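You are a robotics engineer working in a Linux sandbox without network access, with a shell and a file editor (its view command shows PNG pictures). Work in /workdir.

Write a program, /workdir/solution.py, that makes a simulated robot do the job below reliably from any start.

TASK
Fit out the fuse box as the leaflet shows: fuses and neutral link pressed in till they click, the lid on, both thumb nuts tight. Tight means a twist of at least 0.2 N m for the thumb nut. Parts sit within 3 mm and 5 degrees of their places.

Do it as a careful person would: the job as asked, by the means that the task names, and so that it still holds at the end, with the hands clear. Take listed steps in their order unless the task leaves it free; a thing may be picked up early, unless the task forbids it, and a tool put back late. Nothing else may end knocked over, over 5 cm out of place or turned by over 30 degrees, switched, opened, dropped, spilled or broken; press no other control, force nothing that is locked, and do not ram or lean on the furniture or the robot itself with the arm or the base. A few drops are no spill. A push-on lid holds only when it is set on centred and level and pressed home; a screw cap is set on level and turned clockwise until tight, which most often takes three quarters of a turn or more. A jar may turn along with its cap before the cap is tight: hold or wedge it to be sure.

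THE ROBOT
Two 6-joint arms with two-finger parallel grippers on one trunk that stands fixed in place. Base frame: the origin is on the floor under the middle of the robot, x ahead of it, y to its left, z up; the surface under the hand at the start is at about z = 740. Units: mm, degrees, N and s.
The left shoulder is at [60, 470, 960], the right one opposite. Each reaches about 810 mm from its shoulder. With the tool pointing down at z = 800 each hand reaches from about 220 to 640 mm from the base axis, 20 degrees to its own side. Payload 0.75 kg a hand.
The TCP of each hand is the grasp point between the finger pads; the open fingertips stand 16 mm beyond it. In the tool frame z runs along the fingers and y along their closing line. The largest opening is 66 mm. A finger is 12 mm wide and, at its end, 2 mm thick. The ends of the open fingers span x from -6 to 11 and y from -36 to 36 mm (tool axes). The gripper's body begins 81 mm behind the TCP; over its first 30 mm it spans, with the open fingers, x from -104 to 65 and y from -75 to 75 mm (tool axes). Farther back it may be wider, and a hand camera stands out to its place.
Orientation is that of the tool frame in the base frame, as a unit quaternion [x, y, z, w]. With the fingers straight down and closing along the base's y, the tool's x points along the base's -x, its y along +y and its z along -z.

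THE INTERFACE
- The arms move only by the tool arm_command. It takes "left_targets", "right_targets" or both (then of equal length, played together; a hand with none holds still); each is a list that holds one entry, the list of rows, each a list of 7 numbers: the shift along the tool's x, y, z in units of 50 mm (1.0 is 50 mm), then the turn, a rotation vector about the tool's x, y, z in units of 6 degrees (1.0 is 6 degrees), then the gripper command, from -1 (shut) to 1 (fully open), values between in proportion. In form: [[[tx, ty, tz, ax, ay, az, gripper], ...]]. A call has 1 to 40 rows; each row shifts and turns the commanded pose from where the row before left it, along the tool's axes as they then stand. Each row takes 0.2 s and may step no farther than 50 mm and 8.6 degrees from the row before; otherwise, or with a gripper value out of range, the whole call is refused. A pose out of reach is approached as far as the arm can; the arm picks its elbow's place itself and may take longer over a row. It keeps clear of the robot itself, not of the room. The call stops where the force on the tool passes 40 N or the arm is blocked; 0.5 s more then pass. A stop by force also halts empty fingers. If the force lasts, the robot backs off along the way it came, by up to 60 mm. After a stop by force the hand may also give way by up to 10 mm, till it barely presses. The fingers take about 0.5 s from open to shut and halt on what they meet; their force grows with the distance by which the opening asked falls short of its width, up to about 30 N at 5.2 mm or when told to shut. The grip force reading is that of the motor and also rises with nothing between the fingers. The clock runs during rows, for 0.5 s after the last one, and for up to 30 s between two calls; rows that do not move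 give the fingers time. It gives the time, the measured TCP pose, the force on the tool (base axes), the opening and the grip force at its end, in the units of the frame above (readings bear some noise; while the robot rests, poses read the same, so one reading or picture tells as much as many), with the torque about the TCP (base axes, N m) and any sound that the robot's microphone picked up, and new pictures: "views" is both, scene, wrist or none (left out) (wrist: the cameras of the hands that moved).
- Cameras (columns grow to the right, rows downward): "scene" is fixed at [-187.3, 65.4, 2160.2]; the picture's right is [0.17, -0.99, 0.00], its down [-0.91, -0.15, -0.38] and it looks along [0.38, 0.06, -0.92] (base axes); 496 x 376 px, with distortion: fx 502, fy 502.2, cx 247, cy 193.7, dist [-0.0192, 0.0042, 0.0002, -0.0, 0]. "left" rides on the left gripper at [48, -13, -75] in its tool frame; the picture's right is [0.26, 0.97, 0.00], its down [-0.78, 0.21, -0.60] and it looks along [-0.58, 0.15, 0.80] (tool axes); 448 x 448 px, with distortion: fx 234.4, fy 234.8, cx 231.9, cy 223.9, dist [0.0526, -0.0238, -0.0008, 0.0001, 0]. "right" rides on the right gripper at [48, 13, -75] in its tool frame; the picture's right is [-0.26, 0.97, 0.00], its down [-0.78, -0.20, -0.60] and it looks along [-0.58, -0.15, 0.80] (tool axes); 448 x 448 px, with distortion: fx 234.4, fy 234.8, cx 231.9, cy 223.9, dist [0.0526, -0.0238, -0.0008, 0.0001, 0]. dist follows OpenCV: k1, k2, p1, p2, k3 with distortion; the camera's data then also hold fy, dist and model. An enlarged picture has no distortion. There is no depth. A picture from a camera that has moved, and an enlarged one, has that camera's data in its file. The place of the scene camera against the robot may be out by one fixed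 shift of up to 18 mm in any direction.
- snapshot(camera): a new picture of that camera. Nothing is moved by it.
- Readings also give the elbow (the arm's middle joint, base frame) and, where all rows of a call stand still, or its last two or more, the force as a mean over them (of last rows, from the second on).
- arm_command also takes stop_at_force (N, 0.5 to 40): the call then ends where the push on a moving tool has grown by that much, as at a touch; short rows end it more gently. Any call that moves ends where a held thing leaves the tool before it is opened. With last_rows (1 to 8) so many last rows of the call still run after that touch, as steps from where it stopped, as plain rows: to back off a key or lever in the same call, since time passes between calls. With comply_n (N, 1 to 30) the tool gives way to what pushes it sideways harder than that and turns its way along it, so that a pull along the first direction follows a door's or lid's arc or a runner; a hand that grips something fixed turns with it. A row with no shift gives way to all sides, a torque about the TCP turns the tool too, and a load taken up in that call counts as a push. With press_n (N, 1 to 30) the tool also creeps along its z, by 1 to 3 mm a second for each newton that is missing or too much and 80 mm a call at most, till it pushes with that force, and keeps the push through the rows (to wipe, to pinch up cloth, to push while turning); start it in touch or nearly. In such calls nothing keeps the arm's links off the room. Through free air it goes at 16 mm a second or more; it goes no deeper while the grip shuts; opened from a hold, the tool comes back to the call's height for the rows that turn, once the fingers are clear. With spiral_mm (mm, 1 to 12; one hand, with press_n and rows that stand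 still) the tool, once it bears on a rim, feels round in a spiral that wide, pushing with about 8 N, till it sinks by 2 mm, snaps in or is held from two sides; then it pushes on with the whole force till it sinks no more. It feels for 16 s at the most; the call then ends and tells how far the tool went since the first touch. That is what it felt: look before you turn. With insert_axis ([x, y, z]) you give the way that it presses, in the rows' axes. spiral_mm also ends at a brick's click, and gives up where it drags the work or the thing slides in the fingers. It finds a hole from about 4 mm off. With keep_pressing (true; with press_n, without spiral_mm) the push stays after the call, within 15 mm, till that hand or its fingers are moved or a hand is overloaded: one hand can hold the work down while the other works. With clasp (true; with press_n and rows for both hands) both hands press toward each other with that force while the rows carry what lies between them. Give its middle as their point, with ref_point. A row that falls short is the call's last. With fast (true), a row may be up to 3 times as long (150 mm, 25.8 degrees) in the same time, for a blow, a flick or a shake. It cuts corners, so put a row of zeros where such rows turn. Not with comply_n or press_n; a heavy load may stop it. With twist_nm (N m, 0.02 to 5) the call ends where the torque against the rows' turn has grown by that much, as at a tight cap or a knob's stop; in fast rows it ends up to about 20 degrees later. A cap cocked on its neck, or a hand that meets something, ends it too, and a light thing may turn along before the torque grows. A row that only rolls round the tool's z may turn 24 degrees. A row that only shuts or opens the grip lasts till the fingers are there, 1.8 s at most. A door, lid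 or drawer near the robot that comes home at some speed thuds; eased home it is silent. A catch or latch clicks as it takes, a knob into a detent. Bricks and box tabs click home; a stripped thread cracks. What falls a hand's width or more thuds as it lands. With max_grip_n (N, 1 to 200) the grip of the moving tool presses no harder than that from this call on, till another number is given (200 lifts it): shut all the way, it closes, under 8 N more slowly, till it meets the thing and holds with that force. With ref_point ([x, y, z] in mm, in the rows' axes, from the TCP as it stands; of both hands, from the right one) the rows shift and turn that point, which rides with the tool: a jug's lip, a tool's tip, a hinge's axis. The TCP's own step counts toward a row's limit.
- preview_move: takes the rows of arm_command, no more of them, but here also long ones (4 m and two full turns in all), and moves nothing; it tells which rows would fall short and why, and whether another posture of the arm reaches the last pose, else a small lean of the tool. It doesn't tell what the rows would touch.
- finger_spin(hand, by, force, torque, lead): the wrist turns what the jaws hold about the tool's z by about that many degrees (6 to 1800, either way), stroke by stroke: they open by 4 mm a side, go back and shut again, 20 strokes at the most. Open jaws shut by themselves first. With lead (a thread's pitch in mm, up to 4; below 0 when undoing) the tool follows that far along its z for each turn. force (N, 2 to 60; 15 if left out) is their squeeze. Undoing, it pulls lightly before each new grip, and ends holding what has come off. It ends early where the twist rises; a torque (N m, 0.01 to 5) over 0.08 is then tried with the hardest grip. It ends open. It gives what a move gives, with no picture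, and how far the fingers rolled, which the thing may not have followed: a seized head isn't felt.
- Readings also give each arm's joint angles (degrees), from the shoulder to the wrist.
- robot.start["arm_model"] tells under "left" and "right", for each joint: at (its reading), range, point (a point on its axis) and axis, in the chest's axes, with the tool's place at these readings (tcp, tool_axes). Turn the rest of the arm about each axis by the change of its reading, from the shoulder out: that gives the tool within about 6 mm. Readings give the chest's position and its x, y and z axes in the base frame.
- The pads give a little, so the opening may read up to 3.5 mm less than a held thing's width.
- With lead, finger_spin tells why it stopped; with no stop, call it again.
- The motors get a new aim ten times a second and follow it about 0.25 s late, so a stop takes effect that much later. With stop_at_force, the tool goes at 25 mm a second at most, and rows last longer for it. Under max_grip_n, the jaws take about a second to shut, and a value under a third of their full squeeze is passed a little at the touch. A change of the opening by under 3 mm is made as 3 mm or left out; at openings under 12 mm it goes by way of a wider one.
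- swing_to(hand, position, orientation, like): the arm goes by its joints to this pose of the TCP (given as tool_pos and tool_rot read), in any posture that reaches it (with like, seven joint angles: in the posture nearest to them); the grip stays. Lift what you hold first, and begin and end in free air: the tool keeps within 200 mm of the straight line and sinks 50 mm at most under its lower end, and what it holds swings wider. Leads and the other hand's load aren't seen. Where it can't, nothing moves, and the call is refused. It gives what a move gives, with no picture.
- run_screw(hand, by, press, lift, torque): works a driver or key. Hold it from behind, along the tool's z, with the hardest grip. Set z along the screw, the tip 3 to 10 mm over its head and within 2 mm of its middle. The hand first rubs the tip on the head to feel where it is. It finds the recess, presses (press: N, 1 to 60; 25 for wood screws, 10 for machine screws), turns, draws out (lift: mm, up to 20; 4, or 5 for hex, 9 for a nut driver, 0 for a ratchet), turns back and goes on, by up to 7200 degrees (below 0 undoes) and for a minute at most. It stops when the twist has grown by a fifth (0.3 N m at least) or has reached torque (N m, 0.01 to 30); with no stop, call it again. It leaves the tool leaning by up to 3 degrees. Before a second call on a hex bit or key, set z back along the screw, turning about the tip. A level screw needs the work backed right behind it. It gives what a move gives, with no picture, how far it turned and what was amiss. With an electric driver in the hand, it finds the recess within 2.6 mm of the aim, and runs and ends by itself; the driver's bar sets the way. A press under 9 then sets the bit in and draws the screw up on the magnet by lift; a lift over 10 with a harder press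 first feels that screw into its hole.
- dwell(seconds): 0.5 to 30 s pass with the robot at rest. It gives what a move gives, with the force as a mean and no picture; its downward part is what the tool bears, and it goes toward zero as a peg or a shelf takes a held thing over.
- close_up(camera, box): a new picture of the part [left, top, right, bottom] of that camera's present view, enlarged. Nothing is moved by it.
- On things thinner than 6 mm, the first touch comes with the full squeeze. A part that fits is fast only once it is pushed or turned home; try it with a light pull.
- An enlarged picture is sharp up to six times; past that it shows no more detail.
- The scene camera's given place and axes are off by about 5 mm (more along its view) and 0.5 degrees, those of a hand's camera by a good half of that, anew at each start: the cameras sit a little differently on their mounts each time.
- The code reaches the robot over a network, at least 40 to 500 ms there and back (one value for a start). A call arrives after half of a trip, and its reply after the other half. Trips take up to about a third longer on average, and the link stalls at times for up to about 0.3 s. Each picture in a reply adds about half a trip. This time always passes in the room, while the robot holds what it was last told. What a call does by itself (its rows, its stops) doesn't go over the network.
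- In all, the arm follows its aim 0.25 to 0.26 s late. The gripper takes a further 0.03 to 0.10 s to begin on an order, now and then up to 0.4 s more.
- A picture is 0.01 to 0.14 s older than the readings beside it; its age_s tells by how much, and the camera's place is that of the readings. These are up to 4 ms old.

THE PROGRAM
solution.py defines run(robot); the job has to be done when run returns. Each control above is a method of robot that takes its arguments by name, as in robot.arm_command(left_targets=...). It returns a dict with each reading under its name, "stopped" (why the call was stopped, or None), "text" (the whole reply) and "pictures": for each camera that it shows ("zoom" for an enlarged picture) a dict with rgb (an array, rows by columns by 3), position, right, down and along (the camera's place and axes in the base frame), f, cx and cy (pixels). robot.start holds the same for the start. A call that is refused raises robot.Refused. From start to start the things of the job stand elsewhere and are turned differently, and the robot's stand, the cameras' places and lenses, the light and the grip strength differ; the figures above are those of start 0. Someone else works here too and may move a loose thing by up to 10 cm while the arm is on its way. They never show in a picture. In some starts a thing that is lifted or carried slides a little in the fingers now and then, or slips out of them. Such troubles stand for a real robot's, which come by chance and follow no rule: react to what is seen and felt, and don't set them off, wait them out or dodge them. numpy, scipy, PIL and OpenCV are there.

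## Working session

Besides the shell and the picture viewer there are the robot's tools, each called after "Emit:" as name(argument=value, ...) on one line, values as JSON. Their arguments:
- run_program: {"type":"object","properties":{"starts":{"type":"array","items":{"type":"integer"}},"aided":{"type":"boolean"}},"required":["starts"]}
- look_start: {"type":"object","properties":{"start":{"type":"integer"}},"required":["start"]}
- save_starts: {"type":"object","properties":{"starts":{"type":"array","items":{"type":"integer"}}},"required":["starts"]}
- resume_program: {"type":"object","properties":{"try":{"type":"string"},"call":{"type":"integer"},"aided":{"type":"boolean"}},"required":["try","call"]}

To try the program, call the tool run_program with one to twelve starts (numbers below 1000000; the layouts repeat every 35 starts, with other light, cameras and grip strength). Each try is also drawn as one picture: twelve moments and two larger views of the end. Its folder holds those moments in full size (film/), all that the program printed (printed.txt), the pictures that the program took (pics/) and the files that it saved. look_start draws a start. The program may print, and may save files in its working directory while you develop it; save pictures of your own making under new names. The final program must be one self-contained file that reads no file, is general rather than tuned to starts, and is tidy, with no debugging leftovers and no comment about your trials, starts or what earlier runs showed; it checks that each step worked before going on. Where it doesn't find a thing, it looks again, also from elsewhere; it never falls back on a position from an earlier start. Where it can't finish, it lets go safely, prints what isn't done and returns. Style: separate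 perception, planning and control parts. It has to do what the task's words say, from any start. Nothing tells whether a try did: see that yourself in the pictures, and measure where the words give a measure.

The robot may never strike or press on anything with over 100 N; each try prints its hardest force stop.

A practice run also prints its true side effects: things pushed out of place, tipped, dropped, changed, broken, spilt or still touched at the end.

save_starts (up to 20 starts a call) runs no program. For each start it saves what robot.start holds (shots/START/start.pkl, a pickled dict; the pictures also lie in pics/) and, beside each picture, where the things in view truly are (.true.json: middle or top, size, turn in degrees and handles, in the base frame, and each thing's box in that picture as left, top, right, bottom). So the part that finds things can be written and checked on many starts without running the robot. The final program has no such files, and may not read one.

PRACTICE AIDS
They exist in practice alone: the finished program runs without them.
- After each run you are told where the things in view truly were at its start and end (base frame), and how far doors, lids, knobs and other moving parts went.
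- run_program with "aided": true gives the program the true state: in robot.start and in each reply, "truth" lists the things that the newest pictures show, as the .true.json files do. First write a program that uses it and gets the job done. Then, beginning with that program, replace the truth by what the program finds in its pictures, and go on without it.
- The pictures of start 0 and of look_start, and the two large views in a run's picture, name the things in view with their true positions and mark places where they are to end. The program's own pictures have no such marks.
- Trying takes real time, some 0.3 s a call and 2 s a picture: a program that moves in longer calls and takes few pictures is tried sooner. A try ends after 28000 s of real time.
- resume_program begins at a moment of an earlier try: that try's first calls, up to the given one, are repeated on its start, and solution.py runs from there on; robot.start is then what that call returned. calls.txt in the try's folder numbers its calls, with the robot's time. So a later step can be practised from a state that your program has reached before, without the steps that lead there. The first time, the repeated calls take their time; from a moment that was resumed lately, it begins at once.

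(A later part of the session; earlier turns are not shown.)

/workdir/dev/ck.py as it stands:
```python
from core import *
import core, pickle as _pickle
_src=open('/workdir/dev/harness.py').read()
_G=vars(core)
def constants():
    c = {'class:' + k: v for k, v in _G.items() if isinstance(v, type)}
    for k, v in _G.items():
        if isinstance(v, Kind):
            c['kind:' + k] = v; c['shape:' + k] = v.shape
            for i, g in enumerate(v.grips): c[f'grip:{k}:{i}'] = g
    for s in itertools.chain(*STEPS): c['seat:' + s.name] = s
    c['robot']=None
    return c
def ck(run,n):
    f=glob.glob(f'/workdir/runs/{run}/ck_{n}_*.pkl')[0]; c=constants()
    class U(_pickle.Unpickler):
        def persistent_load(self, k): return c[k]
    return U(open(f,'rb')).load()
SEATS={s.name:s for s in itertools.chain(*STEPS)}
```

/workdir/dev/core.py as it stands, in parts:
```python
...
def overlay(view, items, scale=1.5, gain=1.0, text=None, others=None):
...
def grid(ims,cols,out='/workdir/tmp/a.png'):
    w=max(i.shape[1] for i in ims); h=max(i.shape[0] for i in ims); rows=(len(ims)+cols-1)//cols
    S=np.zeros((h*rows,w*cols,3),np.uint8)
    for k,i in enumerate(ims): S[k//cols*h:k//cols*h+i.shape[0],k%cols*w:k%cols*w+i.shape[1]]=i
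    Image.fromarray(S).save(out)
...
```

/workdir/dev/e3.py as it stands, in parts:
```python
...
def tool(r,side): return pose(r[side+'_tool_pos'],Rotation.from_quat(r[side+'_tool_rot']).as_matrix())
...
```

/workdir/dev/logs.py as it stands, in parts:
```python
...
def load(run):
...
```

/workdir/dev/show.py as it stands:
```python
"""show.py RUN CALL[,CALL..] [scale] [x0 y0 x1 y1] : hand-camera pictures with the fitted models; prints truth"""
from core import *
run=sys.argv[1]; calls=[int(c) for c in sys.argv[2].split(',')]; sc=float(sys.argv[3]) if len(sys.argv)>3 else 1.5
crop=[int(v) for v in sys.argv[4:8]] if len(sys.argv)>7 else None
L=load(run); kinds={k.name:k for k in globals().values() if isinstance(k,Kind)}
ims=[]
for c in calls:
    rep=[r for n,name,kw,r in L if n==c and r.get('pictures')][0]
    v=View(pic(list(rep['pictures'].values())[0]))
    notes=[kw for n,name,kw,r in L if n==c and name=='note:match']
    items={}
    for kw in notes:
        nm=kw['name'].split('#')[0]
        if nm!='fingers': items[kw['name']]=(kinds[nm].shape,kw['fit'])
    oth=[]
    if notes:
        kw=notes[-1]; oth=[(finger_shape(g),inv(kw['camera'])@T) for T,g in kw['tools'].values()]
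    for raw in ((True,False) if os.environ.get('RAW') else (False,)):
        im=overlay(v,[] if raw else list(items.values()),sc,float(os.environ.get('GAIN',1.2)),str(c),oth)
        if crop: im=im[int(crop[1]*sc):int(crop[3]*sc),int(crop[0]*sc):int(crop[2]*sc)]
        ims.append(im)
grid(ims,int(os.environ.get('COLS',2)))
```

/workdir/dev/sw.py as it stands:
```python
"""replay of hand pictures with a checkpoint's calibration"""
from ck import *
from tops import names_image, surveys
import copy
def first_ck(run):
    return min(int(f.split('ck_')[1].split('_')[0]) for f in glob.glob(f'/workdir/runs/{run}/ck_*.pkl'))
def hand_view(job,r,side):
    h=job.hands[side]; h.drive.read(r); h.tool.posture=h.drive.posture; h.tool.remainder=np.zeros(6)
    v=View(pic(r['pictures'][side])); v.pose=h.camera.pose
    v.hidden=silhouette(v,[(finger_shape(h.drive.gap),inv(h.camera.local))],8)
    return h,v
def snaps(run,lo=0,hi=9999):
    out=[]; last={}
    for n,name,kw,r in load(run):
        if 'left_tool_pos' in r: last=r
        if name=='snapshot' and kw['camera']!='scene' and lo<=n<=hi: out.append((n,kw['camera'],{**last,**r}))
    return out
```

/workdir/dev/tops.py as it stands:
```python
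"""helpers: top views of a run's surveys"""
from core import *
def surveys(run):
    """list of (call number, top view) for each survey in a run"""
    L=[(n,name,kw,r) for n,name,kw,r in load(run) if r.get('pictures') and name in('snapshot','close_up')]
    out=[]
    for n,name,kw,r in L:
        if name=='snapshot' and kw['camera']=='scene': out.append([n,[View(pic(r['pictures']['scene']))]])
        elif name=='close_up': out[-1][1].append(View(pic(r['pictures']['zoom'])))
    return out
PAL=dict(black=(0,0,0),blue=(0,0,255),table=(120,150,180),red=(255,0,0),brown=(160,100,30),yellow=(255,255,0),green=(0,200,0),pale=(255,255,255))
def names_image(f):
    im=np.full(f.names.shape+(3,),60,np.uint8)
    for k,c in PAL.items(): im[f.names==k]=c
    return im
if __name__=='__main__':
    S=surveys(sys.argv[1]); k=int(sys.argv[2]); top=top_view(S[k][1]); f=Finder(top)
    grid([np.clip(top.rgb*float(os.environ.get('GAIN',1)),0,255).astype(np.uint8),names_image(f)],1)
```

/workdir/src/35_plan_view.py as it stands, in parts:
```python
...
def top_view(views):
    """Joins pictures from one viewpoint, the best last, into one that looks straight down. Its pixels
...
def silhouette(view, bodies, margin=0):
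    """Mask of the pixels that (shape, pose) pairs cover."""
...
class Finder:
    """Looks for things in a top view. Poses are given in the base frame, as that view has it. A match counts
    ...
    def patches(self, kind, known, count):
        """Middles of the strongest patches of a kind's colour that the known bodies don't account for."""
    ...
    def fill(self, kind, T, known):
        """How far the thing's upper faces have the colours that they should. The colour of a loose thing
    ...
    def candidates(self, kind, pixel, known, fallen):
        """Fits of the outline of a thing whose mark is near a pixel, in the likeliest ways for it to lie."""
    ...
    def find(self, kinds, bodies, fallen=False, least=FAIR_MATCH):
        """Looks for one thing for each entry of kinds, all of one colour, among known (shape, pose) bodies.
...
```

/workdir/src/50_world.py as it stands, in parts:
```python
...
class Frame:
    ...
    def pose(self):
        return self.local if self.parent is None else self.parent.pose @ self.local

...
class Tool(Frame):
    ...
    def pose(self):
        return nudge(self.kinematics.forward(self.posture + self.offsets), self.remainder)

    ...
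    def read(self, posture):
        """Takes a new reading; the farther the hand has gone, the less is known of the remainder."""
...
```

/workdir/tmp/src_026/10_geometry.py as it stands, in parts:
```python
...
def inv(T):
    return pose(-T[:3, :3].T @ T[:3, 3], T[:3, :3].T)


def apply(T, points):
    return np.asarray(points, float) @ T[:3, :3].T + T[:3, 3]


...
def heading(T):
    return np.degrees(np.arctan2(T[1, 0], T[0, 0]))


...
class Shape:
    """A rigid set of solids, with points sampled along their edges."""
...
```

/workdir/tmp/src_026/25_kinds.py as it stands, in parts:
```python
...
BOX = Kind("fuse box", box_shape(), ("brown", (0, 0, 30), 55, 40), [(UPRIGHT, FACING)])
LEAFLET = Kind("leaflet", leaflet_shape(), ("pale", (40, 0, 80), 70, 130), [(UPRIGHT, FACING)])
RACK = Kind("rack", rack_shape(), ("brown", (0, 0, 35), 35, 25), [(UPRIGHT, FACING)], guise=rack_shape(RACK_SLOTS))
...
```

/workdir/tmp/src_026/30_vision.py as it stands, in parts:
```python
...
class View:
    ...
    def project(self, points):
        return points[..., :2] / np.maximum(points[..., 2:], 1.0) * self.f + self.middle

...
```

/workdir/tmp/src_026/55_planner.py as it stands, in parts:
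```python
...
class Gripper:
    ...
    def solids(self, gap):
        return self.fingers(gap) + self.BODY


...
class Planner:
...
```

```bash
cd /workdir/dev; cat bench.py; cat core.py; cat logs.py; ls ../runs/029_start120 | head -50
```

```text
"""finder benchmark. bench.py scene|hand RUN..."""
from sw import *
import time
def truth_of(run):
    tr={}
    for n,name,kw,r in load(run):
        if n>first_ck(run): break
        for t in r.get('truth',[]):
            nm={'box lid':'lid','blade fuse':'fuse','terminal cover':'green cover' if t['centre'][1]>200 else 'yellow cover'}.get(t['name'],t['name'])
            tr[nm,tuple(t['centre'])]=t
    return tr
SCORES=[]
_id=Finder.identify
def ident(f,kind,px,known,fallen):
    r=_id(f,kind,px,known,fallen)
    if r[1] is not None: SCORES.append((kind,r[0],apply(f.top.pose@r[1],kind.shape.centre)))
    return r
Finder.identify=ident
def right(tr,name,c,tol): return any(nm==name and np.linalg.norm((np.array(p)-c)[:2])<tol for nm,p in tr)
def score_at(kind,c): return max([s for k,s,p in SCORES if k is kind and np.linalg.norm((p-c)[:2])<6],default=0)
def scene(run):
    job=ck(run,first_ck(run)); tr=truth_of(run); n,views=surveys(run)[0]; top=top_view(views); top.pose=job.world.overhead.pose
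    last=[r for m,name,kw,r in load(run) if m<n and 'left_tool_pos' in r][-1]
    for h in job.hands.values(): h.drive.read(last); h.tool.posture=h.drive.posture
    robot=[(Shape(so,50.0),T) for so,T in sum((h.solids() for h in job.hands.values()),[])+Planner(job.world,job.planner.arms).stands]
    top.covered&=~silhouette(top,[(s,inv(top.pose)@T) for s,T in robot],12)
    W=World(); W.overhead.put(None,top.pose,spread(1,.1)); SCORES.clear(); t0=time.time(); W.discover(top,W.overhead,robot)
    out=[]; good={}
    for t in W.things:
        if t.kind is PARTITION: continue
        c=apply(t.pose,t.shape.centre)
        if not t.known: out.append('miss '+t.kind.name)
        elif t.kind.grips and not right(tr,t.kind.name,c,22): out.append(f'FALSE {t.kind.name} {c[:2].round()} {score_at(t.kind,c):.2f}')
        else: good.setdefault(t.kind.name,[]).append(score_at(t.kind,c))
    wrong=max([(round(s,2),k.name) for k,s,p in SCORES if k.grips and not right(tr,k.name,p,25)],default=0)
    print(run,f'{time.time()-t0:.0f}s',' '.join(f"{''.join(w[:2] for w in k.split())}{min(v):.2f}".replace('0.','.') for k,v in good.items()),'| wrong',wrong,out,flush=True)
def hand(run):
    job=ck(run,first_ck(run)); tr=truth_of(run); W=job.world; res={}
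    for n,side,r in snaps(run,0,first_ck(run)):
        h,v=hand_view(job,r,side); top=top_view([v]); f=Finder(top)
        for t in W.things:
            if not t.known or not t.kind.grips or t.kind is PARTITION: continue
            others=W.bodies([t])+[h.fingers()]; c=apply(t.pose,t.shape.centre)
            m=silhouette(top,[(t.shape,f.into@t.pose)]); 
            if m.sum()==0 or (m&top.covered).sum()<0.5*m.sum(): continue
            vis=(m&top.covered&~silhouette(top,[(s,f.into@T) for s,T in others if np.linalg.norm(T[:3,3]-top.pose[:3,3])<np.linalg.norm(c-top.pose[:3,3])+60])).sum()/m.sum()
            SCORES.clear(); T=f.find([t.kind],others,False,1.2*FAIR_MATCH)[0]
            ok=T is not None and np.linalg.norm((apply(T,t.shape.centre)-c)[:2])<20
            s=max([s for k,s,p in SCORES if np.linalg.norm((p-c)[:2])<20],default=0); w=max([s for k,s,p in SCORES if np.linalg.norm((p-c)[:2])>=20],default=0)
            res.setdefault(t.kind.name,[]).append((vis,ok,T is not None and not ok,s,w,n,np.linalg.norm(c-top.pose[:3,3])))
    pickle.dump(res,open(f'/workdir/tmp/hb_{run}.pkl','wb'))
    print(run,[f'{k} n{x[5]} v{x[0]:.1f} s{x[3]:.2f} d{x[6]:.0f}'+(f' FALSE {x[4]:.2f}' if x[2] else '') for k,v in res.items() for x in v if x[2] or x[0]>0.85 and not x[1]],sum(x[1] for v in res.values() for x in v),'hits',flush=True)
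if __name__=='__main__':
    for run in sys.argv[2:]: globals()[sys.argv[1]](run)
import glob, sys, os
sys.path.insert(0,'/workdir/dev')
for _f in sorted(glob.glob('/workdir/src/*.py')):
    exec(compile(open(_f).read(), _f, 'exec'))
from logs import load, pic
import json, pickle
from PIL import Image
np.set_printoptions(precision=2, suppress=True, linewidth=170)
def ldpic(f):
    f=f[:-4] if f.endswith('.png') else f
    if not f.startswith('/'): 
        r,n=f.split('/'); f=sorted(glob.glob(f'/workdir/runs/{r}*/pics/{n}*.png'))[0][:-4]
    z=json.load(open(f+'.json')); z['rgb']=np.array(Image.open(f+'.png').convert('RGB')); return z
def overlay(view, items, scale=1.5, gain=1.0, text=None, others=None):
    im=cv2.resize(np.clip(view.rgb*float(gain),0,255).astype(np.uint8),None,fx=scale,fy=scale,interpolation=cv2.INTER_CUBIC)
    for k,(shape,T) in enumerate(items):
        o=Outline(view,shape,T,items[:k]+items[k+1:]+list(others or []),3000)
        if not len(o): continue
        _,px,ac=o.place(T); off,q=o.measure(T,3)
        for p,a,e,qq in zip(px,ac,off,q):
            p=(p+0.5)*scale-0.5
            cv2.circle(im,(int(p[0]*16),int(p[1]*16)),12,(0,255,0) if abs(e)<1.5 and qq>0.3 else (255,0,255),-1,cv2.LINE_AA,4)
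    if text: cv2.putText(im,text,(4,16),0,0.5,(255,255,0),1,cv2.LINE_AA)
    return im
def grid(ims,cols,out='/workdir/tmp/a.png'):
    w=max(i.shape[1] for i in ims); h=max(i.shape[0] for i in ims); rows=(len(ims)+cols-1)//cols
    S=np.zeros((h*rows,w*cols,3),np.uint8)
    for k,i in enumerate(ims): S[k//cols*h:k//cols*h+i.shape[0],k%cols*w:k%cols*w+i.shape[1]]=i
    Image.fromarray(S).save(out)
def bundle(make, p, free, obs, poses, priors=None, reaches=(6,4,3,2,2), psig=3.0, known_ground=True, verbose=True):
    """obs: list of dict(view, g=pose index, arg=make argument, others, pre=fixed transform before pose, post=after). priors: {g:(T,cov)}"""
    from scipy.spatial import cKDTree
    p=dict(p); poses=list(poses); n=len(free); p0=dict(p); priors=priors or {}
    for reach in reaches:
        cache={}
        blocks=[]
        for ob in obs:
            arg=ob.get('arg'); mk=(lambda q:make(q)) if arg is None else (lambda q:make(q,arg))
            if arg not in cache:
                sh=mk(p); Ds=[]
                for k in free:
                    a=mk({**p,k:p[k]+0.02})
                    d,ix=cKDTree(np.c_[a.sample,a.first+a.second]).query(np.c_[sh.sample,sh.first+sh.second])
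                    D=a.sample[ix]-sh.sample; D-=np.sum(D*sh.tangent,1)[:,None]*sh.tangent; D[np.linalg.norm(D,axis=1)>0.3]=0; Ds.append(D)
                cache[arg]=sh,Ds
            sh,Ds=cache[arg]; v=ob['view']; pre=ob.get('pre',np.eye(4)); T=pre@poses[ob['g']]
            o=Outline(v,sh,T,ob.get('others',()),4000,known_ground)
            if len(o)<8: continue
            off,q=o.measure(T,reach*ob.get('rs',1)); J=o.jacobian(T)@reframe(pre[:3,:3]); _,px,ac=o.place(T)
            Jp=np.array([np.sum((v.project(apply(T,o.point+D[o.index]))-px)*ac,1)/0.02 for D in Ds]).reshape(n,len(o)).T
            blocks.append((ob['g'],off,q*o.weight*ob.get('w',1),J,Jp,ob.get('rs',1)))
        m=n+6*len(poses); x=np.zeros(m)
        for sc in (reach,0.5*reach,0.35*reach,0.35*reach):
            H=np.diag(np.r_[np.full(n,1/psig**2),np.tile(np.repeat(1/np.square([30,10.]),3),len(poses))]); g=np.zeros(m)
            g[:n]=np.array([p0[k]-p[k] for k in free])/psig**2
            for i,(T0,cov) in priors.items():
                ix=n+6*i+np.arange(6); I=np.linalg.inv(cov); H[np.ix_(ix,ix)]+=I; g[ix]-=I@between(T0,poses[i])
            for i,off,w,J,Jp,rs in blocks:
                ix=np.r_[np.arange(n),n+6*i+np.arange(6)]; A=np.c_[Jp,J]
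                w=w/(1+((off-A@x[ix])/sc/rs)**2)**2
                H[np.ix_(ix,ix)]+=A.T*w@A; g[ix]+=A.T@(w*off)
            x=np.linalg.solve(H,g)
        for j,k in enumerate(free): p[k]+=x[j]
        poses=[nudge(T,x[n+6*i:n+6*i+6]) for i,T in enumerate(poses)]
    sd=np.sqrt(np.diag(np.linalg.inv(H)))[:n]
    if verbose: print(', '.join(f'{k}={p[k]:.2f}'+(f'(±{s:.1f})' if s>0.15 else '') for k,s in zip(free,sd)))
    return p,poses
def tool(r,side): return pose(r[side+'_tool_pos'],Rotation.from_quat(r[side+'_tool_rot']).as_matrix())
import pickle, cv2, glob, numpy as np
def load(run):
    if not run.startswith('/'):
        run = (glob.glob(f'/workdir/runs/{run}') or sorted(glob.glob(f'/workdir/runs/{run}*')))[-1]
    out=[]
    with open(run+'/log.pkl','rb') as f:
        while True:
            try: out.append(pickle.load(f))
            except EOFError: break
    return out
def pic(p):
    p=dict(p)
    if p['rgb'].ndim<3: p['rgb']=cv2.imdecode(p['rgb'],1)[...,::-1].copy()
    return p
calls.txt
ck_106_244.0.pkl
ck_110_251.1.pkl
ck_134_298.0.pkl
ck_152_339.8.pkl
ck_157_359.6.pkl
ck_175_408.7.pkl
ck_199_455.8.pkl
ck_216_497.9.pkl
ck_232_531.0.pkl
ck_257_586.9.pkl
ck_272_616.6.pkl
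ck_288_663.6.pkl
ck_315_722.9.pkl
ck_36_114.4.pkl
ck_383_856.6.pkl
ck_402_891.0.pkl
ck_40_122.9.pkl
ck_426_940.2.pkl
ck_498_1069.0.pkl
ck_552_1150.2.pkl
ck_567_1178.9.pkl
ck_591_1241.9.pkl
ck_614_1285.5.pkl
ck_639_1341.7.pkl
ck_64_166.0.pkl
ck_663_1383.0.pkl
ck_693_1437.6.pkl
ck_717_1481.0.pkl
ck_744_1532.0.pkl
ck_761_1570.3.pkl
ck_79_196.7.pkl
ck_820_1724.5.pkl
ck_836_1759.0.pkl
dev.txt
film
film.png
log.pkl
pics
printed.txt
solution.py
```

```bash
cd /workdir/dev; RAW=1 COLS=2 python3 show.py 029_start120 16,20 1.5
```

```text
(no output)
```

View /workdir/tmp/a.png

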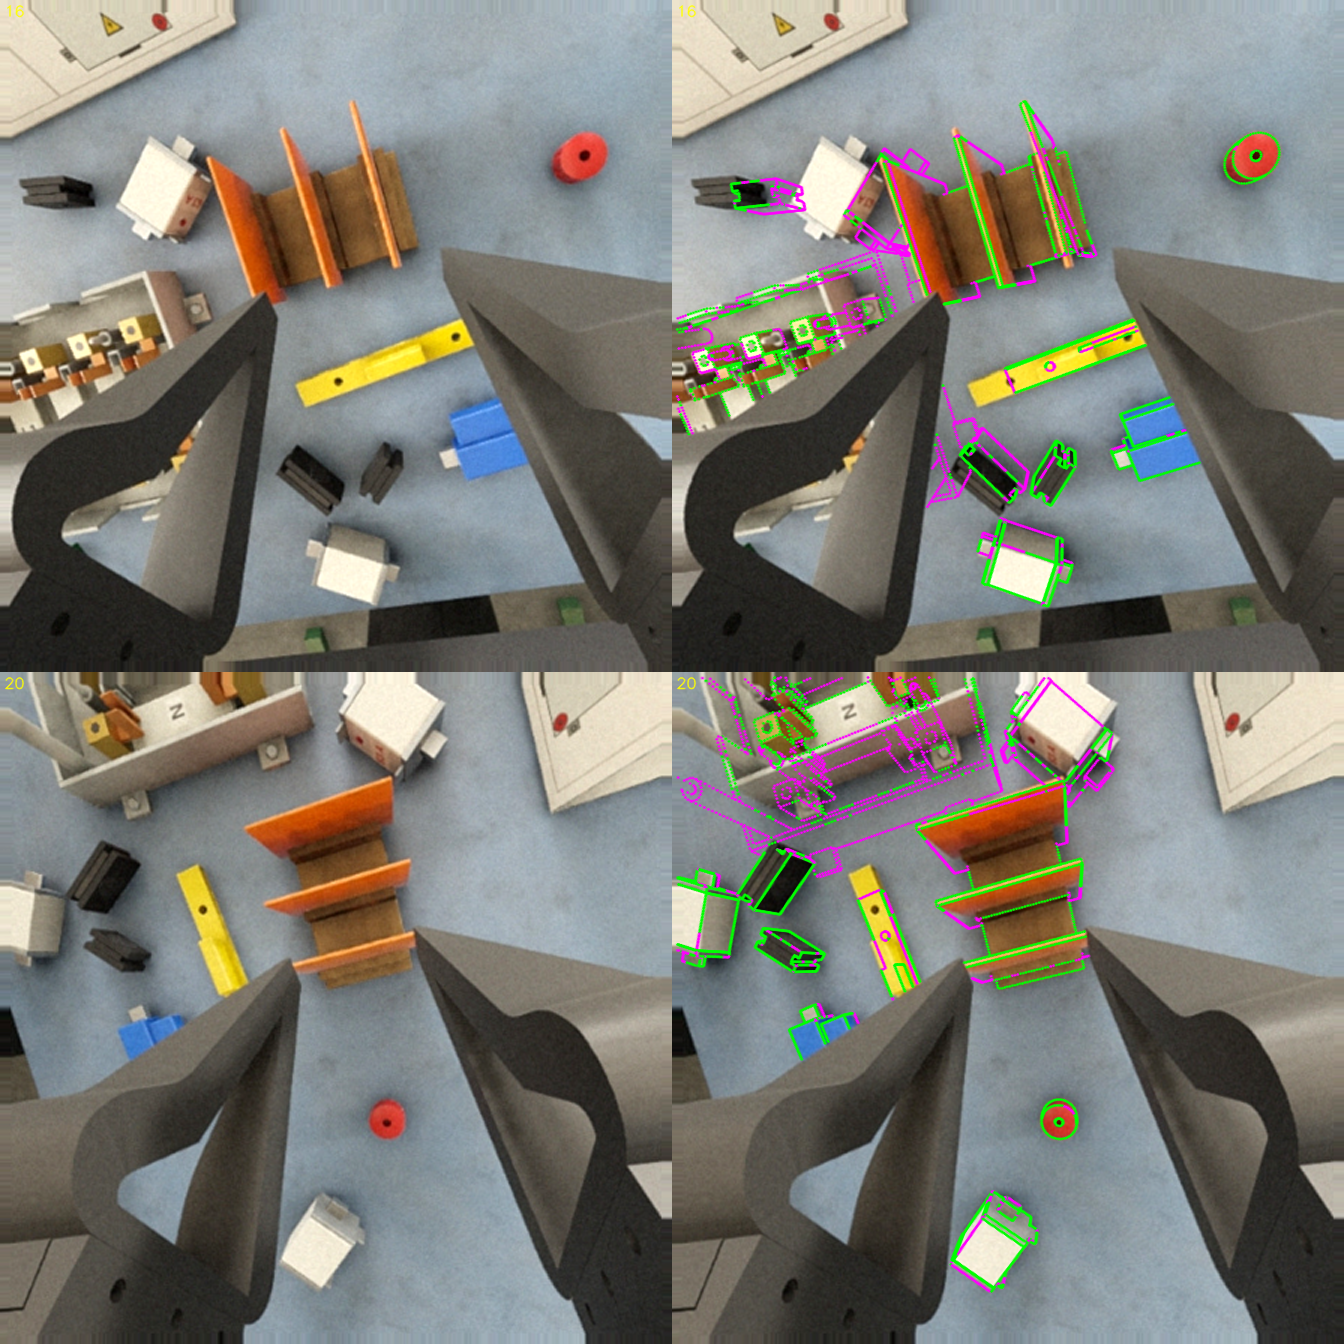

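```bash
cd /workdir/dev; cat > t42.py <<'EOF'
"""rack and box in the first survey"""
from sw import *
ims=[]
for run in sys.argv[1:]:
    job=ck(run,first_ck(run)); n,views=surveys(run)[0]; top=top_view(views)
    last=[r for m,name,kw,r in load(run) if m<n and 'left_tool_pos' in r][-1]
    for h in job.hands.values(): h.drive.read(last); h.tool.posture=h.drive.posture
    robot=[(Shape(so,50.0),T) for so,T in sum((h.solids() for h in job.hands.values()),[])+Planner(job.world,job.planner.arms).stands]
    top.covered&=~silhouette(top,[(s,inv(top.pose)@T) for s,T in robot],12)
    f=Finder(top); known=robot
    out={}
    for k in (LEAFLET,RACK,BOX):
        T=f.find([k],known)[0]; out[k]=T
        if T is not None: known=known+[(k.shape,T)]
    R,B=out[RACK],out[BOX]
    print(run,'eye',top.pose[:3,3].round(),'rack',R[:3,3],'box',B[:3,3],'diff',(R-B)[:3,3], 'yaw',heading(R),heading(B))
    kn=[(s,f.into@T) for s,T in robot]
    for px in f.patches(RACK,kn,2)[:1]:
        for fit in f.candidates(RACK,px,kn,False):
            print('    ',(top.pose@fit.pose)[:3,3],'sup %.2f fill %.2f'%(fit.support,f.fill(RACK,fit.pose,kn)), heading(top.pose@fit.pose))
    m=top.project(apply(f.into@R,RACK.shape.centre)).astype(int); s=3
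    for items in ([],[(RACK.guise,f.into@R)]):
        im=overlay(top,items,s,1.2,run); ims.append(im[(m[1]-80)*s:(m[1]+80)*s,(m[0]-110)*s:(m[0]+110)*s])
grid(ims,2)
EOF
OMP_NUM_THREADS=1 python3 t42.py 029_start120 025_start42 029_start105
```

```text
029_start120 eye [ 186. -586. 1533.] rack [503.4  -44.72 739.83] box [413.84 187.19 739.39] diff [  89.55 -231.91    0.44] yaw -0.7199849169891736 0.33703835830496565
     [503.27 -44.8  739.93] sup 0.54 fill 0.88 -0.6343519625054779
     [503.4  -44.72 739.83] sup 0.54 fill 0.88 -0.7199849169891736
     [503.23 -44.77 739.92] sup 0.54 fill 0.87 -0.48953619079251676
     [503.34 -44.76 739.82] sup 0.54 fill 0.87 -0.8334708566128184
025_start42 eye [  94. 1019. 1900.] rack [518.37 -13.86 740.03] box [427.62 218.4  739.71] diff [  90.74 -232.26    0.32] yaw 0.7985598276981692 0.40618851353725005
     [518.28 -13.87 740.03] sup 0.60 fill 0.83 0.6300169781365721
     [518.32 -13.86 740.03] sup 0.60 fill 0.84 0.7108187439813239
     [518.23 -13.88 740.03] sup 0.60 fill 0.84 0.5570621549922599
     [518.37 -13.86 740.03] sup 0.60 fill 0.84 0.7985598276981692
029_start105 eye [ -85.  876. 1538.] rack [507.58   9.92 739.97] box [419.61 244.91 739.51] diff [  87.97 -234.99    0.46] yaw -0.5043214986937415 -0.4058459432947607
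     [507.58   9.92 739.97] sup 0.59 fill 0.87 -0.5013374380430196
     [507.8   10.02 739.96] sup 0.59 fill 0.86 -0.16511016422555433
     [507.37   9.87 739.96] sup 0.58 fill 0.87 -0.7778028938783629
     [508.19   9.9  739.83] sup 0.59 fill 0.86 0.15970747934628243
```

View /workdir/tmp/a.png

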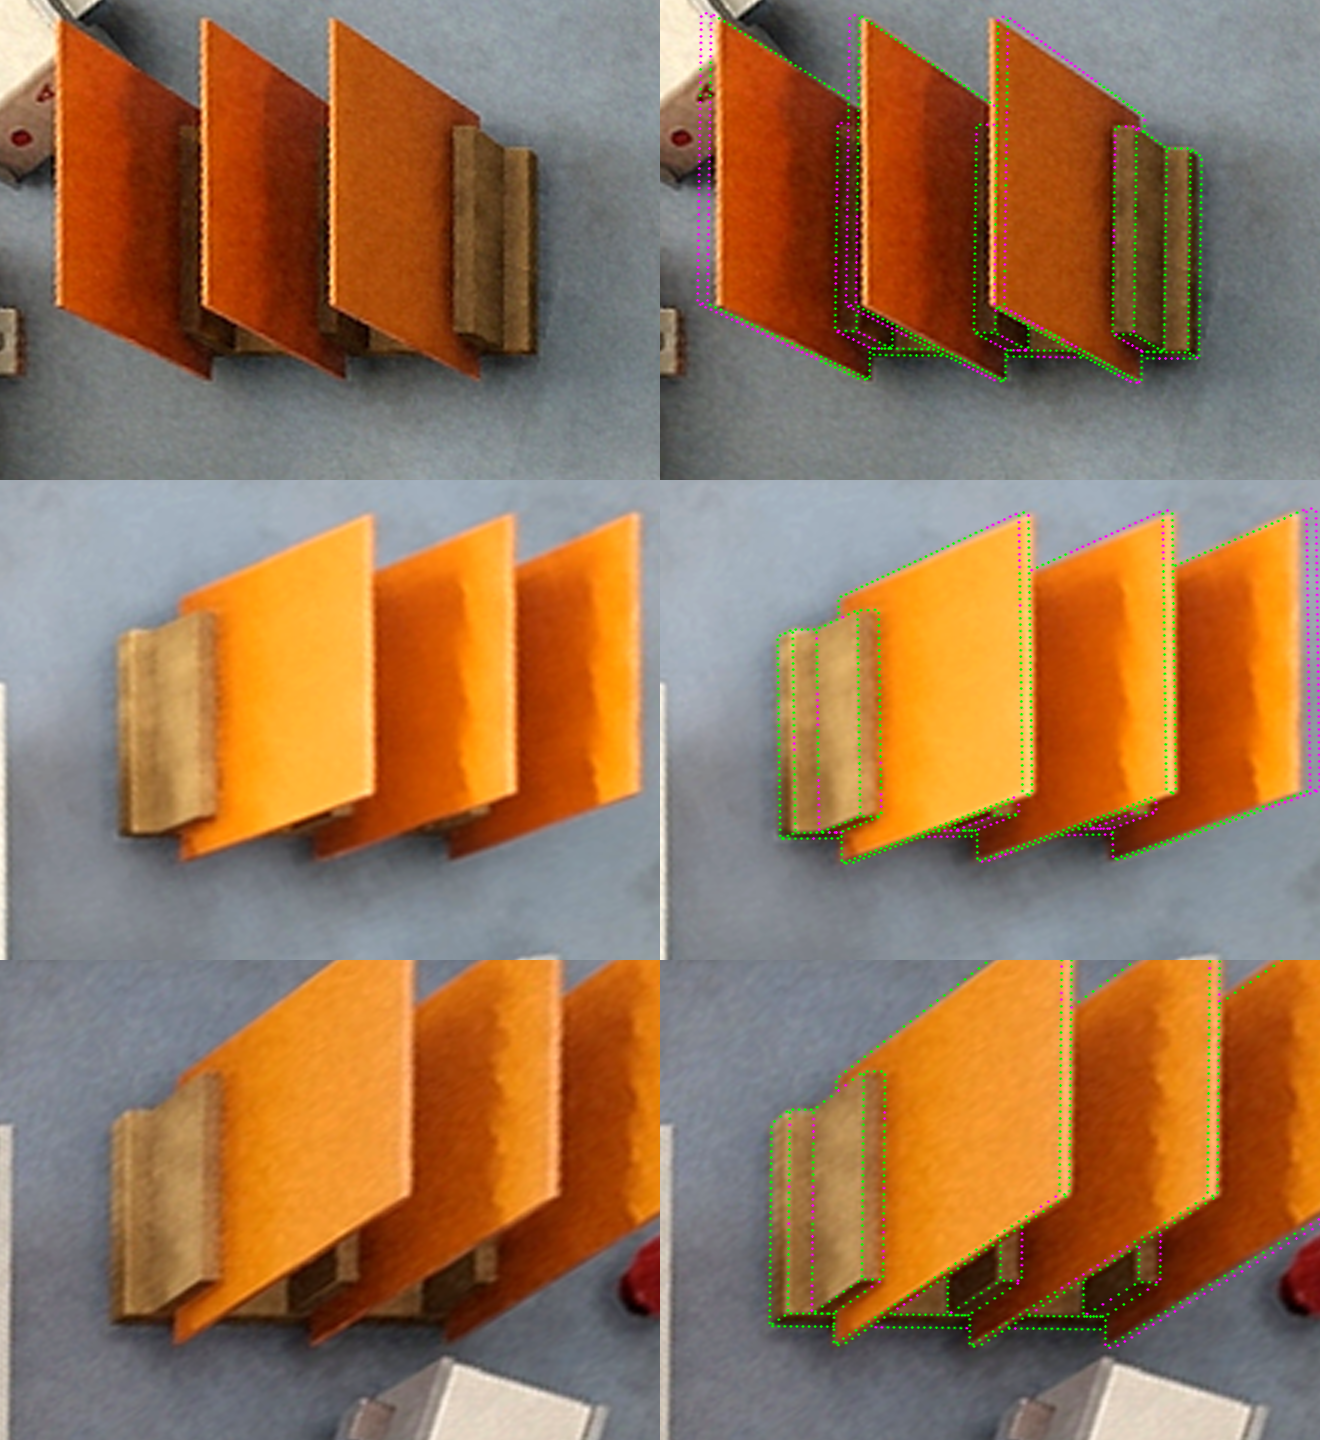

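```bash
cd /workdir; sed -n 60,169p src/10_geometry.py; grep -n "LEAFLET =" -A2 src/25_kinds.py; cat dev/rec.py
```

```text
    """T shifted by d[:3] and turned by d[3:] about its own origin, both in the outer axes."""
    moved = np.array(T, float)
    moved[..., :3, :3] = rot(d[3:]) @ moved[..., :3, :3]
    moved[..., :3, 3] += d[:3]
    return moved


def between(A, B):
    """The nudge that takes pose A to pose B."""
    return np.r_[B[:3, 3] - A[:3, 3], rotvec(B[:3, :3] @ A[:3, :3].T)]


def skew(v):
    return np.array([[0, -v[2], v[1]], [v[2], 0, -v[0]], [-v[1], v[0], 0]])


def reframe(R):
    """Maps a nudge into other axes."""
    return np.kron(np.eye(2), R)


def lever(arm):
    """Maps a nudge of a body to the nudge of a point that rides on it at the end of arm."""
    M = np.eye(6)
    M[:3, 3:] = -skew(arm) * RAD
    return M


def spread(*sigmas):
    """Covariance of a nudge from six standard deviations, or from one for shifts and one for turns."""
    return np.diag(np.square(np.repeat(sigmas, 6 // len(sigmas))).astype(float))


def angle(u, v):
    return np.degrees(np.arccos(np.clip(unit(u) @ unit(v), -1, 1)))


def heading(T):
    return np.degrees(np.arctan2(T[1, 0], T[0, 0]))


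class Solid:
    """A convex body of one colour. Its edges are rows of (start, end, normal, other normal)."""

    def __init__(self, points, colour, weight=1.0):
        points = np.asarray(points, float)
        hull = ConvexHull(points)
        self.colour, self.weight, self.clear = np.array(colour, float), weight, False
        self.points = points[hull.vertices]
        planes = hull.equations
        same = np.abs(planes[:, None] - planes[None]).max(axis=2) < 1e-4
        self.planes = planes[np.unique(same.argmax(axis=1))]
        self.edges = np.array([
            [*points[np.intersect1d(hull.simplices[a], hull.simplices[b])], planes[a, :3], planes[b, :3]]
            for a, near in enumerate(hull.neighbors) for b in near if a < b and not same[a, b]])

    def distance(self, points):
        """At least how far points lie outside; below zero inside."""
        return (points @ self.planes[:, :3].T + self.planes[:, 3]).max(axis=-1)

    def skin(self, pitch):
        """The corners, and points about a pitch apart all over the surface."""
        points = [self.points]
        for a, b, c in self.points[ConvexHull(self.points).simplices]:
            count = int(3 * max(map(np.linalg.norm, (b - a, c - a, c - b))) / pitch) + 1
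            u, v = np.array([(i, j) for i in range(count + 1) for j in range(count + 1 - i)]).T[..., None] / count
            points.append(a + u * (b - a) + v * (c - a))
        points = np.vstack(points)
        first = np.unique(np.round(points / pitch), axis=0, return_index=True)[1]
        return points[np.union1d(first, np.arange(len(self.points)))]


def block(x, y, z, colour, weight=1.0):
    """A cuboid; each extent is a pair of bounds or a half width."""
    bounds = [(-v, v) if np.isscalar(v) else v for v in (x, y, z)]
    return Solid(list(itertools.product(*bounds)), colour, weight)


def prism(outline, z, colour, weight=1.0):
    return Solid([(x, y, h) for x, y in outline for h in z], colour, weight)


def ring(x, y, radius, sides=20, phase=0.0):
    a = np.arange(sides) * 2 * np.pi / sides + phase * RAD
    return np.c_[x + radius * np.cos(a), y + radius * np.sin(a)]


def lathe(x, y, profile, colour, weight=1.0, sides=20):
    """An upright round body from (height, radius) pairs."""
    return Solid([(*p, z) for z, radius in profile for p in ring(x, y, radius, sides)], colour, weight)


class Shape:
    """A rigid set of solids, with points sampled along their edges."""

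    def __init__(self, solids, pitch=2.0):
        self.solids = solids
        self.points = np.vstack([s.points for s in solids])
        self.low, self.high = self.points.min(axis=0), self.points.max(axis=0)
        self.centre = (self.low + self.high) / 2
        self.radius = np.linalg.norm(self.high - self.low) / 2
        rows = []
        for solid in solids:
            for start, end, first, second in solid.edges if solid.weight else ():
                count = max(1, int(np.linalg.norm(end - start) / pitch))
                rows += [np.r_[start + (end - start) * (k + 0.5) / count, unit(end - start), first, second,
                               solid.weight, k == 0] for k in range(count)]
        rows = np.reshape(rows, (-1, 14))
        self.sample, self.tangent, self.first, self.second = np.split(rows[:, :12], 4, axis=1)
        self.weight, self.edge = rows[:, 12], np.cumsum(rows[:, 13]).astype(int)
93:LEAFLET = Kind("leaflet", leaflet_shape(), ("pale", (40, 0, 80), 70, 130), [(UPRIGHT, FACING)])
94-RACK = Kind("rack", rack_shape(), ("brown", (0, 0, 35), 35, 25), [(UPRIGHT, FACING)], guise=rack_shape(RACK_SLOTS))
95-WIDE_GROMMET, NARROW_GROMMET = grommet_kind("wide grommet", 27), grommet_kind("narrow grommet", 19)

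# ---------------------------------------------------------------- development recorder
import pickle as _pickle
class _Rec:
    def __init__(self, robot):
        self._r = robot
        self.start = robot.start
        self.Refused = robot.Refused
        self._f = open('log.pkl', 'wb')
        self.n = 0
        self._dump('start', {}, robot.start)
    def _dump(self, name, kw, rep):
        out = dict(rep); self.clock = rep.get('clock', getattr(self, '__dict__').get('clock', 0))
        if rep.get('pictures'):
            import cv2
            out['pictures'] = {k: {a: (cv2.imencode('.jpg', b[..., ::-1], [1, 97, cv2.IMWRITE_JPEG_SAMPLING_FACTOR, cv2.IMWRITE_JPEG_SAMPLING_FACTOR_444])[1] if a == 'rgb' else b) for a, b in v.items()} for k, v in rep['pictures'].items()}
        _pickle.dump((self.n, name, kw, out), self._f); self._f.flush()
    def note(self, tag, **kw):
        _pickle.dump((self.n, 'note:' + tag, kw, {}), self._f); self._f.flush()
    def __getattr__(self, name):
        fn = getattr(self._r, name)
        def call(**kw):
            self.n += 1
            rep = fn(**kw)
            self._dump(name, kw, rep)
            return rep
        return call
```

```bash
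cd /workdir; cat src/60_drive.py
```

```text
# =====================================================================================
# Control, first layer: one arm's motors. Postures here are the ones that the motors read.
# =====================================================================================

ROW_SHIFT, ROW_TURN, CALL_ROWS = 50.0, 6.0, 40
FULL_GAP, FULL_SQUEEZE = 66.0, 200.0


def read_tool(reply, side):
    return pose(reply[side + "_tool_pos"], Rotation.from_quat(reply[side + "_tool_rot"]).as_matrix())


class Trouble(Exception):
    """A step didn't go as planned."""


class Drive:
    """Leads the joints through postures. A joint trails its command by an amount that depends on the way
    it turns; that lag is predicted, learnt from each free move and added to the command. The joints are
    springs, so a push is made by commanding them beyond where they are held."""

    DEGREES_PER_NM = np.array([0.67, 0.216, 0.25, 0.9, 0.6, 2.0])

    def __init__(self, robot, side, readers):
        self.robot, self.side, self.readers = robot, side, readers
        self.kinematics = Kinematics(robot.start, side)
        self.command, self.jaws, self.push, self.burden = None, 1.0, np.zeros(3), 0.0
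        self.learnt = np.zeros((2, 6))
        self.clicks = 0
        self.read(robot.start)

    def take(self, reply):
        """Passes a reply on to all who read it, for an arm at rest creeps too."""
        for reader in self.readers:
            reader.read(reply)
        return reply

    def read(self, reply):
        self.reply = reply
        self.tool = read_tool(reply, self.side)
        self.posture = self.kinematics.inverse(self.tool)
        if not np.isfinite(self.posture).all():
            self.posture = np.array(reply[self.side + "_joint angles"])[REAL_JOINTS]
        self.gap = reply[self.side + "_finger_gap"]
        self.twist = -self.tool[:3, 2] @ reply[self.side + "_torque"]
        self.clicks += any(sound in str(reply.get("heard")) for sound in ("snap", "click"))

    def lag(self, q, way, push=np.zeros(3)):
        """Command less posture for joints that turn backward (-1), turn forward (1) or rest (0)."""
        weight = self.kinematics.weight(q)
        middle = np.array([0, -0.2, 0, 0, 0, 0]) - weight * (0, 0.11, 0.125, 0.6, 0, 0)
        half = np.array([0.17, 0.16, 0, 0.18, 0.22, 0.2]) + np.abs(weight) * (0, 0.09, 0.13, 0, 0, 0)
        give = self.DEGREES_PER_NM * ((push + self.burden * EZ) @ self.kinematics.jacobian(q)[:3]) / RAD / 1000
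        return middle + give + self.learnt.mean(axis=0) + way * (half + (self.learnt[1] - self.learnt[0]) / 2)

    def anchor(self):
        """Makes the commanded pose known again, by asking for the pose that the hand has."""
        T = self.kinematics.forward(self.posture + self.lag(self.posture, 0))
        try:
            self.take(self.robot.swing_to(hand=self.side, position=T[:3, 3].tolist(),
                                          orientation=Rotation.from_matrix(T[:3, :3]).as_quat().tolist(),
                                          like=list(self.reply[self.side + "_joint angles"])))
        except self.robot.Refused:
            T = self.tool
        self.command, self.push = T, np.zeros(3)

    def send(self, commands, **options):
        """Plays commanded poses, a row each, or more where they are far apart."""
        rows, last = [], self.command
        for T in commands:
            start, step = last, between(last, T)
            count = int(max(np.linalg.norm(step[:3]) / 48, np.linalg.norm(step[3:]) / 8.3)) + 1
            for k in range(count):
                before, last = last, nudge(start, step * (k + 1) / count)
                row = inv(before) @ last
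                rows.append([*(row[:3, 3] / ROW_SHIFT).tolist(), *(rotvec(row[:3, :3]) / ROW_TURN).tolist(), self.jaws])
        self.command = None
        for first in range(0, len(rows), CALL_ROWS):
            reply = self.take(self.robot.arm_command(**{self.side + "_targets": [rows[first:first + CALL_ROWS]]}, **options))
            if reply["stopped"]:
                self.push = np.zeros(3)
                raise Trouble(reply["stopped"])
            if "out of reach" in reply["text"]:
                last = None
        self.command = last

    def follow(self, path, pushes=None):
        """Goes through the postures of a path and comes to rest at the last: in free air, or with a push
        for each of them. A push that is left from before dies away."""
        if self.command is None:
            self.anchor()
        path, free = np.asarray(path), pushes is None and not self.push.any()
        if pushes is None:
            pushes = np.linspace(self.push, np.zeros(3), len(path) + 1)[1:]
        steps = np.diff(np.vstack([self.posture, path]), axis=0)
        moved = np.abs(steps).sum(axis=0) > 0.02
        ways = np.sign(steps) * moved
        aims = [q + self.lag(q, way, force) for q, way, force in zip(path, ways, pushes)]
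        aims += [aims[-1], path[-1] + self.lag(path[-1], 0, pushes[-1])]
        self.push = pushes[-1]
        self.send(self.kinematics.forward(np.clip(aims, *(self.kinematics.range + (1, -1)).T)))
        missed = path[-1] - self.posture
        if free and np.linalg.norm(between(self.tool, self.kinematics.forward(path[-1])) * (1, 1, 1, 4, 4, 4)) > 24:
            self.command = None
            raise Trouble(f"the {self.side} arm was held up")
        if free and np.abs(missed).max() < 1.5:
            for edge, way in enumerate(SIGNS):
                self.learnt[edge] += np.clip(missed, -0.4, 0.4) * np.where(ways[-1] == way, 0.55, 0.25) * moved

    def roll(self, degrees, pace, **options):
        """Turns the last joint alone, by at most pace degrees a row. Tells whether it went all the way."""
        if self.command is None:
            self.anchor()
        count, last = int(abs(degrees) / pace) + 1, self.command @ turn(z=degrees)
        rows, self.command = [[0, 0, 0, 0, 0, degrees / count / ROW_TURN, self.jaws]] * count, None
        if not self.take(self.robot.arm_command(**{self.side + "_targets": [rows]}, **options))["stopped"]:
            self.command = last
        return self.command is not None

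    def set_jaws(self, gap, squeeze=FULL_SQUEEZE):
        """Opens or shuts the fingers with the arm at rest."""
        if self.command is None:
            self.anchor()
        self.jaws = float(np.clip(2 * gap / FULL_GAP - 1, -1, 1))
        self.send([self.command] * 2, max_grip_n=squeeze)
```

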